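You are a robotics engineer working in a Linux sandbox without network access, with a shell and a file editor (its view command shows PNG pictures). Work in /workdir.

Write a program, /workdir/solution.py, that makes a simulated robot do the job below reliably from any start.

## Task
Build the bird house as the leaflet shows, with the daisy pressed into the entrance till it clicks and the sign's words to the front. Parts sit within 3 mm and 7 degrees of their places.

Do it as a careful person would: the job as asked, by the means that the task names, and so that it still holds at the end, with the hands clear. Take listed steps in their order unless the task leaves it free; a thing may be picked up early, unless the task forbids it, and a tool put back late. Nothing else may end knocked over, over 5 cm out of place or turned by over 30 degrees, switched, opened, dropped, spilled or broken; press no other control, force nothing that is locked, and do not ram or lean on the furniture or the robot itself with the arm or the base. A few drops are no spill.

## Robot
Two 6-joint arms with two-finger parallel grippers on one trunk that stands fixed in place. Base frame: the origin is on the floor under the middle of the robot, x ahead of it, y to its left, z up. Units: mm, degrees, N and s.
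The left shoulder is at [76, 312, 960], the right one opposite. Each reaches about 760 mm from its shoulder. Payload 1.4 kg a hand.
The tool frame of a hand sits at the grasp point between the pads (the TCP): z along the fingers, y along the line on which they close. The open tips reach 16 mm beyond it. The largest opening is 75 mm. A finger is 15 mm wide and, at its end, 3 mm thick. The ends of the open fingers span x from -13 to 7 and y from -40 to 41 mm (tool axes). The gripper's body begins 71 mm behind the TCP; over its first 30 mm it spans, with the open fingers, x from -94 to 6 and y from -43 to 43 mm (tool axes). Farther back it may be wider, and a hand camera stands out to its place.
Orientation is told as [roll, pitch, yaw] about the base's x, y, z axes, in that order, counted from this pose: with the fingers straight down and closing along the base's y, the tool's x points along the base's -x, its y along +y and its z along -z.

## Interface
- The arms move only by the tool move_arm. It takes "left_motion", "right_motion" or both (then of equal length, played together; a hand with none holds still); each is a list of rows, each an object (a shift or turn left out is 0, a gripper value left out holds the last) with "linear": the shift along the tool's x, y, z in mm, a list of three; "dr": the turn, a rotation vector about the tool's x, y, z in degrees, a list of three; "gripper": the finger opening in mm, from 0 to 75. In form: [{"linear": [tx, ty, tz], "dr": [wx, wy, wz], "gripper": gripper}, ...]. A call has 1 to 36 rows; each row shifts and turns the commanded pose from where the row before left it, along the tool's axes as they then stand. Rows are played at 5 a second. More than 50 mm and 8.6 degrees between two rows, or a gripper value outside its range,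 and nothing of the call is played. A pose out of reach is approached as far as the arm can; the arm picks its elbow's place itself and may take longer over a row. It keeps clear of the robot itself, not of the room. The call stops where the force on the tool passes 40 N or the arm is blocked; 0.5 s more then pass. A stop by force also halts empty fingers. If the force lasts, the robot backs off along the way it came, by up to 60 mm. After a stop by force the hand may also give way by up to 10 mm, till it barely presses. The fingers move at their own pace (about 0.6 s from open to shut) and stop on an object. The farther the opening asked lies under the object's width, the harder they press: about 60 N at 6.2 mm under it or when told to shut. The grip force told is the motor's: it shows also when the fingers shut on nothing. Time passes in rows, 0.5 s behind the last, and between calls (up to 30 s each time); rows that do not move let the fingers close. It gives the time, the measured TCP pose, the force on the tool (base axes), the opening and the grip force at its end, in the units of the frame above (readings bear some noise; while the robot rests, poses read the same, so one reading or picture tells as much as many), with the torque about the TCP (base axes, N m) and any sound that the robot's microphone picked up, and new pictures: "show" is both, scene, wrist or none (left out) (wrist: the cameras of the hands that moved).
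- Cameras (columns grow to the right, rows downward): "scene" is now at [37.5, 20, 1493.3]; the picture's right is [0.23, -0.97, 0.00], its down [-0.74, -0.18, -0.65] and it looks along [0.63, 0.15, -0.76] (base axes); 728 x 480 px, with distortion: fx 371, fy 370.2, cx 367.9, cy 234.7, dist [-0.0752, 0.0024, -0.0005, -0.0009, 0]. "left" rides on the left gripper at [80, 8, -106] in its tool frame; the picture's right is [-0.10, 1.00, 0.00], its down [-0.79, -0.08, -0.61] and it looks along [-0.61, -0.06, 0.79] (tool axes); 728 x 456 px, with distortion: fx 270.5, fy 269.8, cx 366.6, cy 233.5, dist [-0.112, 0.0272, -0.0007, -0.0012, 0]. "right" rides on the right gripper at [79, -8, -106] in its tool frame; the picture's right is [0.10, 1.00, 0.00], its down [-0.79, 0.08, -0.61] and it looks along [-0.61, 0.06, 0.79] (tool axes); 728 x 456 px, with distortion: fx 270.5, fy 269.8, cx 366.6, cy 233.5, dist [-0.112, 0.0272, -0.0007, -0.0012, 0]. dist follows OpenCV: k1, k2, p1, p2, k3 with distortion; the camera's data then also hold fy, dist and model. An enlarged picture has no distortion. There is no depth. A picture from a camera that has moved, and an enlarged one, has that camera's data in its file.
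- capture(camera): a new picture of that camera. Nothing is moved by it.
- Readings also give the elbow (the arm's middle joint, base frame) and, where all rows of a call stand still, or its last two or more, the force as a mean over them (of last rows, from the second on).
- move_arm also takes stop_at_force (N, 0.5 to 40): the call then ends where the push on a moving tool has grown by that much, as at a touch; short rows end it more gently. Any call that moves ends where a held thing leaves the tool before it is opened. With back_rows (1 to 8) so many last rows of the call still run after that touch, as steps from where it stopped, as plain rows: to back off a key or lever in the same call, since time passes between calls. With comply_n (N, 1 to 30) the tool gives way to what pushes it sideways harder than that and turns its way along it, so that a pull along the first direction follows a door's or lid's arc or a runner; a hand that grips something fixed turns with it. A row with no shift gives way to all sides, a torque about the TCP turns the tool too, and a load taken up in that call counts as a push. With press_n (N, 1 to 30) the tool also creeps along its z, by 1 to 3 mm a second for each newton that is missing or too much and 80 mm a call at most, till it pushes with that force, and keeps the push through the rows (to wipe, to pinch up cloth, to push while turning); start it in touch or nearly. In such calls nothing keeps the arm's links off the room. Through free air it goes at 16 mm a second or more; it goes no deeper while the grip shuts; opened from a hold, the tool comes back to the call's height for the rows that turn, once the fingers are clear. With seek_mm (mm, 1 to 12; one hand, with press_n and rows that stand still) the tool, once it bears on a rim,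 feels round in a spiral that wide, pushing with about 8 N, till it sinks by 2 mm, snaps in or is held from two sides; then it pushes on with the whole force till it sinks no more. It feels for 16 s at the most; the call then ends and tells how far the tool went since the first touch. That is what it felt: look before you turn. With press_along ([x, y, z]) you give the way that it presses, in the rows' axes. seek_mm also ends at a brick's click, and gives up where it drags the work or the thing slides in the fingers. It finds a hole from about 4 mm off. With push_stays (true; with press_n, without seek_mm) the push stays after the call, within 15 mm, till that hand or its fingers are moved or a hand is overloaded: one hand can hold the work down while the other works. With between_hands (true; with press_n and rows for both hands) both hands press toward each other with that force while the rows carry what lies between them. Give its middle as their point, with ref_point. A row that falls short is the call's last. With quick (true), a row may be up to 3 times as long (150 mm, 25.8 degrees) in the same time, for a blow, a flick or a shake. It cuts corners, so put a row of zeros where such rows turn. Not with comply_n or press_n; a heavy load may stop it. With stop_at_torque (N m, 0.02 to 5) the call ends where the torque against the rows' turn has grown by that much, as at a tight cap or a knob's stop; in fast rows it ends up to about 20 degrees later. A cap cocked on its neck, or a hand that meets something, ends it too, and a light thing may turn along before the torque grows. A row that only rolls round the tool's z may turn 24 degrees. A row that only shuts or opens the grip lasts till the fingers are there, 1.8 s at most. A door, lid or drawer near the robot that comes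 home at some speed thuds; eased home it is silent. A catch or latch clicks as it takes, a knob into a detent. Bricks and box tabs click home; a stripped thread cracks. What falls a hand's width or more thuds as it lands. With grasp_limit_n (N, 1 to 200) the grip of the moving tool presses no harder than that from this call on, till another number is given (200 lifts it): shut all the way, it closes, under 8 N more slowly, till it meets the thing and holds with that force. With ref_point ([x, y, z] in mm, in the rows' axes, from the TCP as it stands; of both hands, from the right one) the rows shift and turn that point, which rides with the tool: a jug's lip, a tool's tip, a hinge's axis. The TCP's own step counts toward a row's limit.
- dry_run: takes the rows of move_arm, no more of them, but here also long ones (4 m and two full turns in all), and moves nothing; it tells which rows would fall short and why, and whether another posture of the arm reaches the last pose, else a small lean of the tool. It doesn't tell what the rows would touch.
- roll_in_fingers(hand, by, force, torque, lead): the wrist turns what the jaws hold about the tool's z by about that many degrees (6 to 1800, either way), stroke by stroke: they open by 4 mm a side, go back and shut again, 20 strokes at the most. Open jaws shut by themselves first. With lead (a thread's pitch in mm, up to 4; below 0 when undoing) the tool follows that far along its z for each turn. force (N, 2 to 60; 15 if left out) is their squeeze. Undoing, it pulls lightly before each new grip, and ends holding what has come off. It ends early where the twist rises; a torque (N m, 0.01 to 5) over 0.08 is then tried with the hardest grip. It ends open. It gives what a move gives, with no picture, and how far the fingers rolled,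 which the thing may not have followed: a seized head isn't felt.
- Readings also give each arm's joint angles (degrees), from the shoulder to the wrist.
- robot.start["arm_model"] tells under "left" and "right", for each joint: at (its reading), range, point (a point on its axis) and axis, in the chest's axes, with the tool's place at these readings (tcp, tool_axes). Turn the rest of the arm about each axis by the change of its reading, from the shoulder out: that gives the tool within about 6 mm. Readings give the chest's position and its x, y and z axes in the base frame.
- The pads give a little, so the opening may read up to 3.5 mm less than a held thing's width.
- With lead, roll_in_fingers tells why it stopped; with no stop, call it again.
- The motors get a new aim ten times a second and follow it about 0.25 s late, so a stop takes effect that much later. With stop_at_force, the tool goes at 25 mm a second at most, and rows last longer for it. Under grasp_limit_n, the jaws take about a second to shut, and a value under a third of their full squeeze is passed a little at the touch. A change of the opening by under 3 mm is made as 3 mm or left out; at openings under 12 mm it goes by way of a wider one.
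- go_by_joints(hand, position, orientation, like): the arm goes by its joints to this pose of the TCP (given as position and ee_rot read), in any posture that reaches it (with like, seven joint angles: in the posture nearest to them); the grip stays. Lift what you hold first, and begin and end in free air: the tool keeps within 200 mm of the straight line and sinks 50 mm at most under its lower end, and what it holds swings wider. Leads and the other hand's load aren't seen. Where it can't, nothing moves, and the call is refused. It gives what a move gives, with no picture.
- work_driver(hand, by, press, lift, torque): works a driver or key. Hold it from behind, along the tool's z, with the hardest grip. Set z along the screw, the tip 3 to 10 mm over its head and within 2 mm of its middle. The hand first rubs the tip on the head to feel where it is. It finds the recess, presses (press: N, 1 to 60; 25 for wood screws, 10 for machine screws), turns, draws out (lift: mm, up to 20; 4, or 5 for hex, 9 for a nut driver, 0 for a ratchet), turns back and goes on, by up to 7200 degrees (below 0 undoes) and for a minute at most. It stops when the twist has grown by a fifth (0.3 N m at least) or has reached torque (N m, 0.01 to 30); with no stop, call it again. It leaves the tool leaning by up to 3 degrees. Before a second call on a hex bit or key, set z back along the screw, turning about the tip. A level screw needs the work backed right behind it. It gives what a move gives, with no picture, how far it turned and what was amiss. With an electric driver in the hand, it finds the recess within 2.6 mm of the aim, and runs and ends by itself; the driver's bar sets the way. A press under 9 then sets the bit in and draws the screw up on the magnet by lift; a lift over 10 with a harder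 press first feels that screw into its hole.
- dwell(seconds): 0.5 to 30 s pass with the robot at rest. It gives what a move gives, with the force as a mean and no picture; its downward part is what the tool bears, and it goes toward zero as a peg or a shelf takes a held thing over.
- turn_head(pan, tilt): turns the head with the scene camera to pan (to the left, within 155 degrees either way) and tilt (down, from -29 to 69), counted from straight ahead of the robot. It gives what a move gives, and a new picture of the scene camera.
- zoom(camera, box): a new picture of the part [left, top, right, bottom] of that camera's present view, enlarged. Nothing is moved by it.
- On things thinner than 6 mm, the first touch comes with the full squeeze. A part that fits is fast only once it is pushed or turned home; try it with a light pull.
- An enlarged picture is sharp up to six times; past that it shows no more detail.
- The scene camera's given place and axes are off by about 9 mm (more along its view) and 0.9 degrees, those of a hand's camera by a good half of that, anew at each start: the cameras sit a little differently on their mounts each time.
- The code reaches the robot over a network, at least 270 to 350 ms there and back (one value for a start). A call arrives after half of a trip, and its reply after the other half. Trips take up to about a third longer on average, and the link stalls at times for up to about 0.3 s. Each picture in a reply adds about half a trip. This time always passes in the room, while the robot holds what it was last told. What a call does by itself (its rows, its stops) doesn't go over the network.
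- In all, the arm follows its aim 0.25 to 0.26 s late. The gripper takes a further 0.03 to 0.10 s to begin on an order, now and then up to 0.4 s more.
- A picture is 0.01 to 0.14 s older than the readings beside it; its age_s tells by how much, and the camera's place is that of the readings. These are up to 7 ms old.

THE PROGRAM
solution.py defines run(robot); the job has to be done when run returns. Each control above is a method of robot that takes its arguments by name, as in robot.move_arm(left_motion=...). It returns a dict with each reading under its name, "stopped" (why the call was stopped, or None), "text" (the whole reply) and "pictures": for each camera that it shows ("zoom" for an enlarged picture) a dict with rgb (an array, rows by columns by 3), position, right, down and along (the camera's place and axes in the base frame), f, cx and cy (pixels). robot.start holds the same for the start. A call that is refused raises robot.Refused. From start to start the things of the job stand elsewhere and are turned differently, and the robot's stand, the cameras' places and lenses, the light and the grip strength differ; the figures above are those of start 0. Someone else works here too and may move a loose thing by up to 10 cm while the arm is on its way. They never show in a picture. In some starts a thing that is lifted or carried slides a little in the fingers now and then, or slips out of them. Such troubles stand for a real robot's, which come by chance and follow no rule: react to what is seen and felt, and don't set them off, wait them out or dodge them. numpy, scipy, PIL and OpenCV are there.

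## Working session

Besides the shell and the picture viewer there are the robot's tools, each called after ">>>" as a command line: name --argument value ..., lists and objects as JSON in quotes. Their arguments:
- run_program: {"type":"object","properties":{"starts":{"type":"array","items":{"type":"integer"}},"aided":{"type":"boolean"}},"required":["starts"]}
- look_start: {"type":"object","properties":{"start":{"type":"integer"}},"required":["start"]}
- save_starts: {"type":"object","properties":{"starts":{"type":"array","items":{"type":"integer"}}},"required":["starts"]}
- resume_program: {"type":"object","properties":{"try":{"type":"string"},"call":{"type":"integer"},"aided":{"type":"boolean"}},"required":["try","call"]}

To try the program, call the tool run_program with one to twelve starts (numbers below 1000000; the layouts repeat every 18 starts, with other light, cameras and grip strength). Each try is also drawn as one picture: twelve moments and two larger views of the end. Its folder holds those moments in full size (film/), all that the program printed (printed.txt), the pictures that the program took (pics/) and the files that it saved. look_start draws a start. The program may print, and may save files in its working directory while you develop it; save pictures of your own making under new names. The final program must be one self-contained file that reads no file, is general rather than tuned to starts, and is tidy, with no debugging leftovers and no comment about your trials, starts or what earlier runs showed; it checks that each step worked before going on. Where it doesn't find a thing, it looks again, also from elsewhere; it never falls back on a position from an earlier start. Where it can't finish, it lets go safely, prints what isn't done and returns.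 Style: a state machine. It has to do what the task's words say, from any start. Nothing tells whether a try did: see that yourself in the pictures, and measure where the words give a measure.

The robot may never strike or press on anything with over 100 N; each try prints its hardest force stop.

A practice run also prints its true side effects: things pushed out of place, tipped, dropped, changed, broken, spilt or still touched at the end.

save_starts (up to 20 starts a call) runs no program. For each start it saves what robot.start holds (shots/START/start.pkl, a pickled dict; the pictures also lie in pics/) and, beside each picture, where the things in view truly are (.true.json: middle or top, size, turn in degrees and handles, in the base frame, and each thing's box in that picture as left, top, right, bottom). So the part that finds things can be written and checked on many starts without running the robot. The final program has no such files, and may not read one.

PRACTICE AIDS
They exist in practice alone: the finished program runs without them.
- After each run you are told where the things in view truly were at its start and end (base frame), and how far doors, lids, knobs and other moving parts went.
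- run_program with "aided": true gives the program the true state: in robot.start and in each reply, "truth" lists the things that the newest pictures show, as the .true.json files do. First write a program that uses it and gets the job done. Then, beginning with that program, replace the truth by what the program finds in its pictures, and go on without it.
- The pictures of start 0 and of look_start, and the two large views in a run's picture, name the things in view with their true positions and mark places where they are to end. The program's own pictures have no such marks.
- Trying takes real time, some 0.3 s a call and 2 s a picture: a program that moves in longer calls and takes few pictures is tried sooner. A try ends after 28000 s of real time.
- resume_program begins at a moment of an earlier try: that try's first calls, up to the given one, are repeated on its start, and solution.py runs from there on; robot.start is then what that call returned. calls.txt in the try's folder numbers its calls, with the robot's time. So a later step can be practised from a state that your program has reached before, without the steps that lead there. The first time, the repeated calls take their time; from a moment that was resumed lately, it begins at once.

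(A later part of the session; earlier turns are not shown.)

View /workdir/dev/v.png

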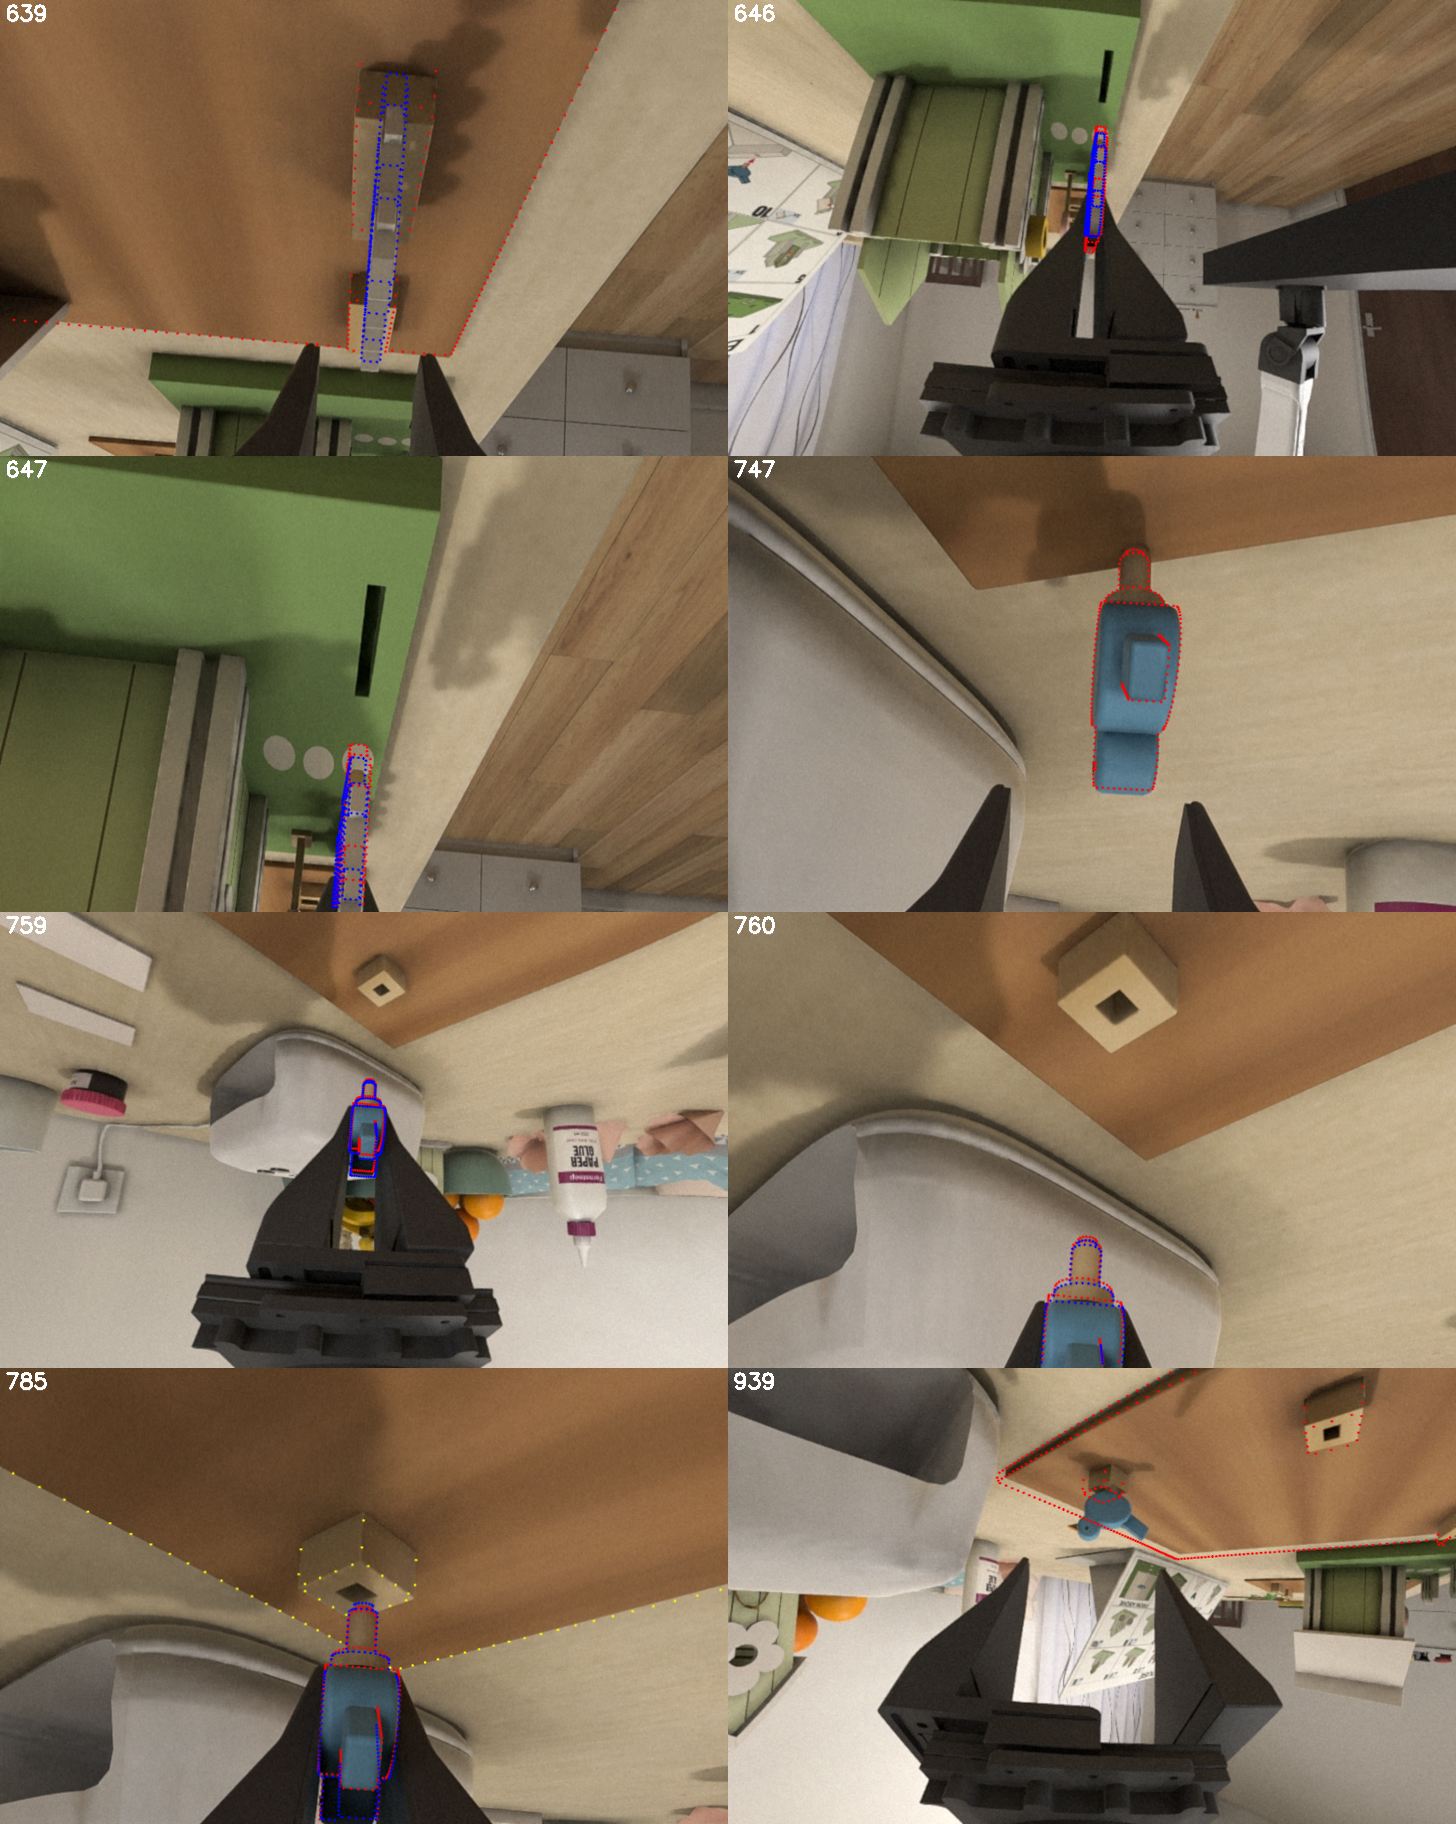

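```bash
cd /workdir && wc -l src/*.py && ls dev runs
```

```text
   231 src/a_geometry.py
   225 src/b_vision.py
   182 src/c_parts.py
   276 src/d_arm.py
   220 src/e_plan.py
   354 src/f_scene.py
   426 src/g_hand.py
   196 src/h_job.py
  2110 total
dev:
base.py
cal.py
cal2.py
cal3.py
dry.py
drylib.py
dv.py
ex.py
ex10.py
ex2.py
ex3.py
ex4.py
ex5.py
ex6.py
ex7.py
ex8.py
ex9.py
fake.py
fing.py
fing2.py
gam.py
ins.py
kin.py
meas.py
off.py
probe.py
show.py
spy.py
starts0.png
starts1.png
starts2.png
t1.py
t10.py
t11.py
t12.py
t13.py
t14.py
t15.py
t16.py
t2.py
t3.py
t4.py
t5.py
t6.py
t7.py
t8.py
t9.py
v.png
v2.png
v3.png
v4.png

runs:
002_start0
003_start0
004_start0
004_start4
005_start3
006_start3
007_start2
008_start2
008_start20
009_start0
009_start1
009_start2
009_start3
009_start4
009_start5
009_start6
009_start7
009_start8
010_start1
010_start13
010_start2
010_start6
010_start7
010_start8
011_start0
011_start2
012_start0
012_start8
013_start8
014_start0
014_start8
015_start26
016_start0
017_start0
018_start0
019_start0
020_start0
021_start0
022_start0
023_start8
024_start0
024_start1
024_start2
024_start3
```

```bash
cd /workdir && cat src/a_geometry.py src/b_vision.py
```

```text
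import collections
import dataclasses
import functools
import itertools
import re

import cv2
import numpy as np
from scipy.spatial.transform import Rotation

X, Y, Z = np.eye(3)


class Trouble(Exception):
    """Something is not as it should be; the job goes on from a new look at the table."""


# ---------------------------------------------------------------- poses (4 x 4 matrices, mm and degrees)

def frame(rotation=None, place=(0, 0, 0)):
    T = np.eye(4)
    if rotation is not None:
        T[:3, :3] = rotation
    T[:3, 3] = place
    return T


def shift(*v):
    return frame(None, np.ravel(v))


def turn(vector):
    """The pose that turns by a rotation vector."""
    return frame(cv2.Rodrigues(np.radians(np.asarray(vector, float)))[0])


def standing(x, y, z, yaw):
    return shift(x, y, z) @ turn(Z * yaw)


def inv(T):
    return frame(T[:3, :3].T, -T[:3, :3].T @ T[:3, 3])


def apply(T, points):
    return np.asarray(points, float) @ T[:3, :3].T + T[:3, 3]


def rotvec(T):
    return Rotation.from_matrix(T[:3, :3]).as_rotvec(degrees=True)


def yaw_of(T):
    return np.degrees(np.arctan2(T[1, 0], T[0, 0]))


def wrap(angle, period=360):
    return (angle + period / 2) % period - period / 2


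def norm(v):
    return np.linalg.norm(v, axis=-1)


def unit(v):
    return v / np.maximum(norm(v), 1e-9)[..., None]


def nudge(six):
    """The pose of a small shift (first three) and turn (last three)."""
    return shift(six[:3]) @ turn(six[3:])


def offset(A, B):
    """The shift and turn from A to B, in A's axes."""
    D = inv(A) @ B
    return np.r_[D[:3, 3], rotvec(D)]


def between(A, B, share):
    return A @ nudge(offset(A, B) * share)


def about(point, T):
    """The motion T, done about a point."""
    return shift(point) @ T @ shift(-np.asarray(point, float))


DOWN = frame(np.diag([-1.0, 1.0, -1.0]))


def tool_pose(place, yaw=0.0, tilt=0.0):
    """The fingers point down, tilted about their closing line toward the heading yaw."""
    return standing(*place, yaw) @ turn(-Y * tilt) @ DOWN


# ---------------------------------------------------------------- shapes

def rectangle(w, h, x=0.0, y=0.0):
    return np.array([(-1, -1), (1, -1), (1, 1), (-1, 1)]) * (w / 2, h / 2) + (x, y)


def oval(w, h, x=0.0, y=0.0, corners=32):
    a = np.arange(corners) * 2 * np.pi / corners
    return np.c_[np.cos(a) * w / 2 + x, np.sin(a) * h / 2 + y]


def ring(outer, inner):
    a, b = oval(outer, outer), oval(inner, inner)
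    return np.r_[a, a[:1], b[:1], b[::-1]]


class Prism:
    """An outline (anticlockwise) drawn out along the z of its own pose; one with no depth is a flat mark."""

    def __init__(self, outline, low, high, pose=None):
        self.outline, self.low, self.high = np.asarray(outline, float), low, high
        self.pose = np.eye(4) if pose is None else pose
        self.back = inv(self.pose)

    def moved(self, pose):
        return Prism(self.outline, self.low, self.high, pose @ self.pose)

    def edges(self):
        """Rows of start, end and the normals of the two faces that meet there."""
        a = self.outline
        b = np.roll(a, -1, 0)
        n = len(a)
        out = np.c_[unit((b - a)[:, ::-1] * (1, -1)), np.zeros(n)]
        up = np.tile(Z, (n, 1))
        a0, b0, a1, b1 = (np.c_[p, np.full(n, z)] for z in (self.low, self.high) for p in (a, b))
        rows = [(a1, b1, up, up)] if self.low == self.high else [
            (a1, b1, up, out), (a0, b0, -up, out), (a0, a1, out, np.roll(out, 1, 0))]
        rows = np.concatenate([np.stack(r, 1) for r in rows]) @ self.pose[:3, :3].T
        rows[:, :2] += self.pose[:3, 3]
        return rows

    def depth(self, points):
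        """Roughly the distance of points from the surface, below 0 inside."""
        p = apply(self.back, points)
        a = self.outline
        e = np.roll(a, -1, 0) - a
        d = p[:, None, :2] - a
        t = np.clip((d * e).sum(2) / (e * e).sum(1), 0, 1)
        side = norm(d - t[..., None] * e).min(1) * np.where(self.holds(p[:, :2]), -1, 1)
        end = np.maximum(self.low - p[:, 2], p[:, 2] - self.high)
        return np.hypot(np.maximum(side, 0), np.maximum(end, 0)) + np.minimum(np.maximum(side, end), 0)

    def holds(self, p):
        a, b = self.outline, np.roll(self.outline, -1, 0)
        spans = (a[:, 1] > p[:, 1:]) != (b[:, 1] > p[:, 1:])
        slope = (b[:, 0] - a[:, 0]) / (b[:, 1] - a[:, 1] + 1e-12)
        return (spans & (p[:, :1] < a[:, 0] + (p[:, 1:] - a[:, 1]) * slope)).sum(1) % 2 == 1

    def hides(self, eye, points):
        """Which points it hides from the eye."""
        eye, p = apply(self.back, eye), apply(self.back, points)
        ray = p - eye
        dz = np.where(np.abs(ray[:, 2]) < 1e-9, 1e-9, ray[:, 2])
        t = np.sort(np.c_[(self.low - eye[2]) / dz, (self.high - eye[2]) / dz], 1).clip(0, 1)
        near, far = (eye[:2] + ray[:, :2] * t[:, k:k + 1] for k in (0, 1))
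        a = self.outline
        hit = (t[:, 1] > t[:, 0]) & (np.maximum(near, far) > a.min(0)).all(1)
        hit &= (np.minimum(near, far) < a.max(0)).all(1)
        if hit.any():
            near, way = near[hit], (far - near)[hit]
            e = np.roll(a, -1, 0) - a
            d = a - near[:, None]
            cross = way[:, :1] * e[:, 1] - way[:, 1:] * e[:, 0] + 1e-12
            s = (d[..., 0] * e[:, 1] - d[..., 1] * e[:, 0]) / cross
            u = (d[..., 0] * way[:, 1:] - d[..., 1] * way[:, :1]) / cross
            hit[hit] = ((s >= 0) & (s <= 1) & (u >= 0) & (u <= 1)).any(1) | self.holds(near)
        return hit


def block(w, d, low, high, x=0.0, y=0.0):
    return Prism(rectangle(w, d, x, y), low, high)


UPRIGHT = turn(X * 90)


def slab(outline, thick, y=0.0):
    """An outline in x and z, with its thickness along y."""
    return Prism(outline, -y - thick / 2, -y + thick / 2, UPRIGHT)


def mark(outline, height, pose=None):
    return Prism(outline, height, height, pose)


class Shape:
    """A rigid thing: solid prisms and flat marks, with points spread along all its edges.

    A rounded edge, as all are of a smooth shape, shows only where it is part of the silhouette.
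    """

    def __init__(self, solids, marks=(), spacing=3.0, smooth=False):
        self.solids = list(solids)
        rows = np.concatenate([p.edges() for p in self.solids + list(marks)])
        lengths = norm(rows[:, 1] - rows[:, 0])
        bend = (rows[:, 2] * rows[:, 3]).sum(1)
        rounded = ((bend > 0.75) | smooth) & (bend < 0.999999)
        counts = np.maximum(np.where((lengths > 3.5) & (spacing < 4), 3, 1), np.round(lengths / spacing)).astype(int)
        edge = np.repeat(np.arange(len(rows)), counts)
        share = np.concatenate([(np.arange(n) + 0.5) / n for n in counts])
        a, b, n1, n2 = rows[edge].transpose(1, 0, 2)
        points = a + (b - a) * share[:, None]
        keep = np.ones(len(points), bool)
        for solid in self.solids:
            keep &= solid.depth(points + 0.05 * (n1 + n2)) > 0
        self.points, self.along = points[keep], unit(b - a)[keep]
        self.normals = np.stack([n1, n2], 1)[keep]
        self.share = (np.minimum(lengths / spacing, 1.5 * np.sqrt(lengths / spacing)) / counts)[edge][keep]
        self.rounded = rounded[edge][keep]
        self.middle = (self.points.min(0) + self.points.max(0)) / 2
        self.radius = norm(self.points - self.middle).max()

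    def hides(self, pose, eye, points):
        back = inv(pose)
        eye, points = apply(back, eye), apply(back, points)
        hidden = np.zeros(len(points), bool)
        ray = unit(points - eye)
        near = norm(np.cross(ray, self.middle - eye)) < self.radius + 1
        if near.any():
            hidden[near] = np.any([solid.hides(eye, points[near]) for solid in self.solids], 0)
        return hidden

    def distance(self, pose, points):
        points = apply(inv(pose), points)
        return np.min([solid.depth(points) for solid in self.solids], 0)


# ---------------------------------------------------------------- pictures and fitting shapes to them

# Turns the logarithms of red, green and blue into brightness and two colour contrasts, alike in any light.
TONES = np.float32([(1 / 3, 1 / 3, 1 / 3), (-2, 2, 0), (0.6, 0.6, -1.2)]).T


class View:
    """One picture with its camera."""

    def __init__(self, picture):
        self.rgb = np.asarray(picture["rgb"])
        self.height, self.width = self.rgb.shape[:2]
        axes = np.array([picture["right"], picture["down"], picture["along"]]).T
        self.pose = frame(Rotation.from_matrix(axes).as_matrix(), picture["position"])
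        self.focal = np.array([picture["f"], picture.get("fy", picture["f"])])
        self.centre = np.array([picture["cx"], picture["cy"]])
        self.dist = np.array(picture.get("dist", [0.0] * 5), float)
        self.layers = {}

    def pixels(self, points):
        """Where points, given in the camera's axes, show."""
        depth = np.maximum(points[..., 2], 1.0)
        x, y = (points[..., 0] / depth).clip(-2.5, 2.5), (points[..., 1] / depth).clip(-2.5, 2.5)
        k1, k2, p1, p2, k3 = self.dist
        r2 = x * x + y * y
        gain = 1 + r2 * (k1 + r2 * (k2 + r2 * k3))
        u = x * gain + 2 * p1 * x * y + p2 * (r2 + 2 * x * x)
        v = y * gain + 2 * p2 * x * y + p1 * (r2 + 2 * y * y)
        return np.stack([u, v], -1) * self.focal + self.centre

    def project(self, points):
        return self.pixels(apply(inv(self.pose), points))

    def rays(self, pixels):
        """The lines of sight through pixels, in the base frame."""
        p = (np.asarray(pixels, float).reshape(-1, 1, 2) - self.centre) / self.focal
        p = cv2.undistortPoints(p, np.eye(3), self.dist)[:, 0]
        return unit(np.c_[p, np.ones(len(p))]) @ self.pose[:3, :3].T

    def on_level(self, pixels, z):
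        rays, eye = self.rays(pixels), self.pose[:3, 3]
        return eye + rays * ((z - eye[2]) / rays[:, 2])[:, None]

    def inside(self, pixels, margin=3):
        return ((pixels > margin) & (pixels < (self.width - 1 - margin, self.height - 1 - margin))).all(-1)

    def soft(self, blur):
        if blur not in self.layers:
            self.layers[blur] = cv2.GaussianBlur(self.rgb.astype(np.float32), (0, 0), blur) + 25
        return self.layers[blur]

    def sample(self, image, pixels):
        shape = pixels.shape[:-1]
        flat = pixels.reshape(-1, 2).astype(np.float32)
        flat = np.pad(flat, ((0, -len(flat) % 512), (0, 0))).reshape(-1, 512, 2)
        values = cv2.remap(image, flat, None, cv2.INTER_LINEAR, borderMode=cv2.BORDER_REPLICATE)
        return values.reshape(-1, *image.shape[2:])[:int(np.prod(shape))].reshape(*shape, *image.shape[2:])


class Outline:
    """The edge points of a shape that a view shows, with the way in which they move in it."""

    def __init__(self, view, shape, pose, cover=(), only=None):
        self.view = view
        local = inv(view.pose) @ pose
        eye = inv(local)[:3, 3]
        sight = unit(eye - shape.points)
        facing = (shape.normals * sight[:, None]).sum(2)
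        keep = (facing.max(1) > 0.02) & ~(shape.rounded & (facing.min(1) > 0))
        keep &= norm(np.cross(sight, shape.along)) > 0.15
        seen = apply(local, shape.points)
        keep &= view.inside(view.pixels(seen)) & (seen[:, 2] > 20)
        if only is not None:
            keep &= only(shape.points)
        index = np.flatnonzero(keep)
        lifted = shape.points[index] + 0.12 * shape.normals[index].sum(1) + 0.3 * sight[index]
        shown = ~shape.hides(np.eye(4), eye, lifted)
        lifted = apply(pose, lifted)
        for other, other_pose in cover:
            shown &= ~other.hides(other_pose, view.pose[:3, 3], lifted)
        index = index[shown]
        self.index, self.points, self.share = index, shape.points[index], shape.share[index]
        self.along = shape.along[index]
        self.place(pose)

    def place(self, pose):
        local = inv(self.view.pose) @ pose
        self.pixels = self.view.pixels(apply(local, self.points))
        self.tangent = unit(self.view.pixels(apply(local, self.points + 0.2 * self.along)) - self.pixels)
        self.normal = self.tangent[:, ::-1] * (1, -1)
        self.local = local

    def moves(self, pose):
        """How far each point moves across its edge when the shape goes to another pose."""
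        pixels = self.view.pixels(apply(inv(self.view.pose) @ pose, self.points))
        return ((pixels - self.pixels) * self.normal).sum(1)

    def profile(self, reach, blur, step=1.0):
        """The strength of an edge at each distance across each point."""
        steps = np.arange(-round(reach / step) - 1, round(reach / step) + 2) * step
        across = self.pixels[:, None] + steps[:, None] * self.normal[:, None]
        image = self.view.soft(blur)
        rgb = sum(self.view.sample(image, across + k * blur * self.tangent[:, None]) for k in (-2, 0, 2)) / 3
        level = rgb.mean(1, keepdims=True) if reach < 16 else rgb[:, 1:-1]
        strength = norm((rgb[:, 2:] - rgb[:, :-2]) / level @ TONES) / (2 * step) * np.hypot(blur, 0.9) * 2.5
        return steps[1:-1], strength * self.view.inside(across[:, 1:-1], 1)

    def match(self, reach, blur):
        """For each point the distance to the likeliest edge, and how clear that edge is (0 to 1)."""
        step = max(0.5, blur / 2)
        steps, strength = self.profile(reach + step, blur, step)
        left, mid, right = strength[:, :-2], strength[:, 1:-1], strength[:, 2:]
        clear = mid ** 2 / (mid ** 2 + FAINT_EDGE ** 2)
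        merit = ((mid >= left) & (mid > right)) * clear * mid ** 0.25 * np.exp(-(steps[1:-1] / reach) ** 2)
        rows, best = np.arange(len(mid)), merit.argmax(1)
        left, mid, right = left[rows, best], mid[rows, best], right[rows, best]
        fine = (0.5 * (left - right) / np.minimum(left - 2 * mid + right, -1e-9)).clip(-1, 1)
        return steps[1:-1][best] + fine * step, clear[rows, best] * (merit[rows, best] > 0)


FAINT_EDGE = 0.07


class Fit:
    """Fits unknowns so that shapes meet the edges in pictures.

    Each item is (view, shape, a function from the unknowns to the shape's pose, what may cover it, which points
    count). The spread tells how far each unknown may lie from zero.
    """

    def __init__(self, items, spread):
        self.items = [tuple(item) + ((), None)[len(item) - 3:] for item in items]
        self.spread = np.array(spread, float)
        self.value = np.zeros(len(self.spread))
        self.support, self.shown, self.merit = 0.0, 0.0, -1.0

    def outlines(self):
        found = [(Outline(view, shape, pose(self.value), cover, only), pose)
                 for view, shape, pose, cover, only in self.items]
        return [(outline, pose) for outline, pose in found if len(outline.points)]

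    def slopes(self, outlines):
        steps = np.diag(np.minimum(self.spread, 1.0) * 0.02)
        return np.concatenate([np.array([outline.moves(pose(self.value + step)) / step.sum() for step in steps]).T
                               for outline, pose in outlines])

    def search(self, trials, blur):
        """Goes to that one of many changes of the unknowns at which most edges are met."""
        outlines = self.outlines()
        if not outlines:
            return self
        pick = slice(None, None, 1 + sum(len(o.points) for o, _ in outlines) // 500)
        moves = np.float32(self.slopes(outlines)[pick]) @ np.float32(trials).T / (blur / 2)
        reach = min(int(np.abs(moves).max()) + 1, 300)
        strength = np.concatenate([o.profile(reach * blur / 2, blur, blur / 2)[1] for o, _ in outlines])[pick]
        share = np.concatenate([o.share for o, _ in outlines])[pick]
        clear = strength / (strength + 3 * FAINT_EDGE)
        clear = (clear - cv2.blur(clear, (21, 1))) * share[:, None]
        columns = (moves + reach + 0.5).astype(int).clip(0, 2 * reach)
        merit = np.take_along_axis(clear, columns, 1).sum(0) / share.sum()
        merit -= 0.002 * (((self.value + trials) / self.spread) ** 2).sum(1)
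        self.value, self.merit = self.value + trials[merit.argmax()], merit.max()
        return self

    def refine(self, reaches=(8, 5, 3, 2, 2)):
        for reach in reaches:
            outlines = self.outlines()
            if not outlines:
                self.support, self.shown = 0.0, 0.0
                return self
            blur = 0.8 if reach < 4 else 1.4 if reach < 10 else 2.4
            gap, clear = np.concatenate([o.match(reach, blur) for o, _ in outlines], 1)
            share = np.concatenate([o.share for o, _ in outlines])
            slopes = self.slopes(outlines)
            change = np.zeros(len(self.value))
            for scale in reach * np.array([1.0, 0.6, 0.4, 0.3, 0.3]):
                rest = gap - slopes @ change
                weight = share * clear / (1 + (rest / scale) ** 2) ** 2 / (2 * scale) ** 2
                normal = slopes.T @ (slopes * weight[:, None]) + np.diag(self.spread ** -2)
                change = np.linalg.solve(normal, slopes.T @ (weight * gap) - self.value / self.spread ** 2)
            self.value = self.value + change
            met = share * clear * (np.abs(gap - slopes @ change) < 1.0)
            self.support, self.shown = met.sum() / max(share.sum(), 20), share.sum()
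        return self


def grid(*axes):
    """All combinations of values; each axis is (half its range, its step), or None for zero alone."""
    ranges = [[0.0] if axis is None else np.arange(-round(axis[0] / axis[1]), round(axis[0] / axis[1]) + 1) * axis[1]
              for axis in axes]
    return np.stack(np.meshgrid(*ranges, indexing="ij"), -1).reshape(-1, len(axes))


Sighting = collections.namedtuple("Sighting", "pose support shown")


def locate(views, shape, guesses, spread, span=None, cover=(), axes=None):
    """Fits a shape near a guessed pose, or near the best of several.

    It shifts and turns in the given axes, or else about its middle. The span is the grid that is searched in the
    first view; further views add detail.
    """
    def begin(guess):
        pivot = shift(apply(guess, shape.middle)) if axes is None else axes
        local = inv(pivot) @ guess
        fit = Fit([(views[0], shape, lambda v: pivot @ nudge(v) @ local, cover)], spread)
        return fit.search(trials, 2.0) if span else fit

    def finish(fit):
        fit.refine((10, 7, 5, 3, 2) if span else (5, 3, 2))
        fit.items = [(view, *fit.items[0][1:]) for view in views]
        fit.refine((5, 3, 2, 2) if len(views) > 1 else (2,))
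        return Sighting(fit.items[0][2](fit.value), fit.support, fit.shown)

    trials = grid(*span) if span else None
    fits = sorted(map(begin, np.reshape(guesses, (-1, 4, 4))), key=lambda fit: -fit.merit)
    return max(map(finish, fits[:4]), key=lambda seen: seen.support)


def across(view, pose, reach, step, swing, turn_step):
    """The span of shifts across the line of sight to a pose, and of turns about the upright."""
    along = np.abs(np.reshape(pose, (-1, 4, 4))[0, :3, 3] - view.pose[:3, 3]).argmax()
    return *[None if axis == along else (reach, step) for axis in range(3)], None, None, (swing, turn_step)
```

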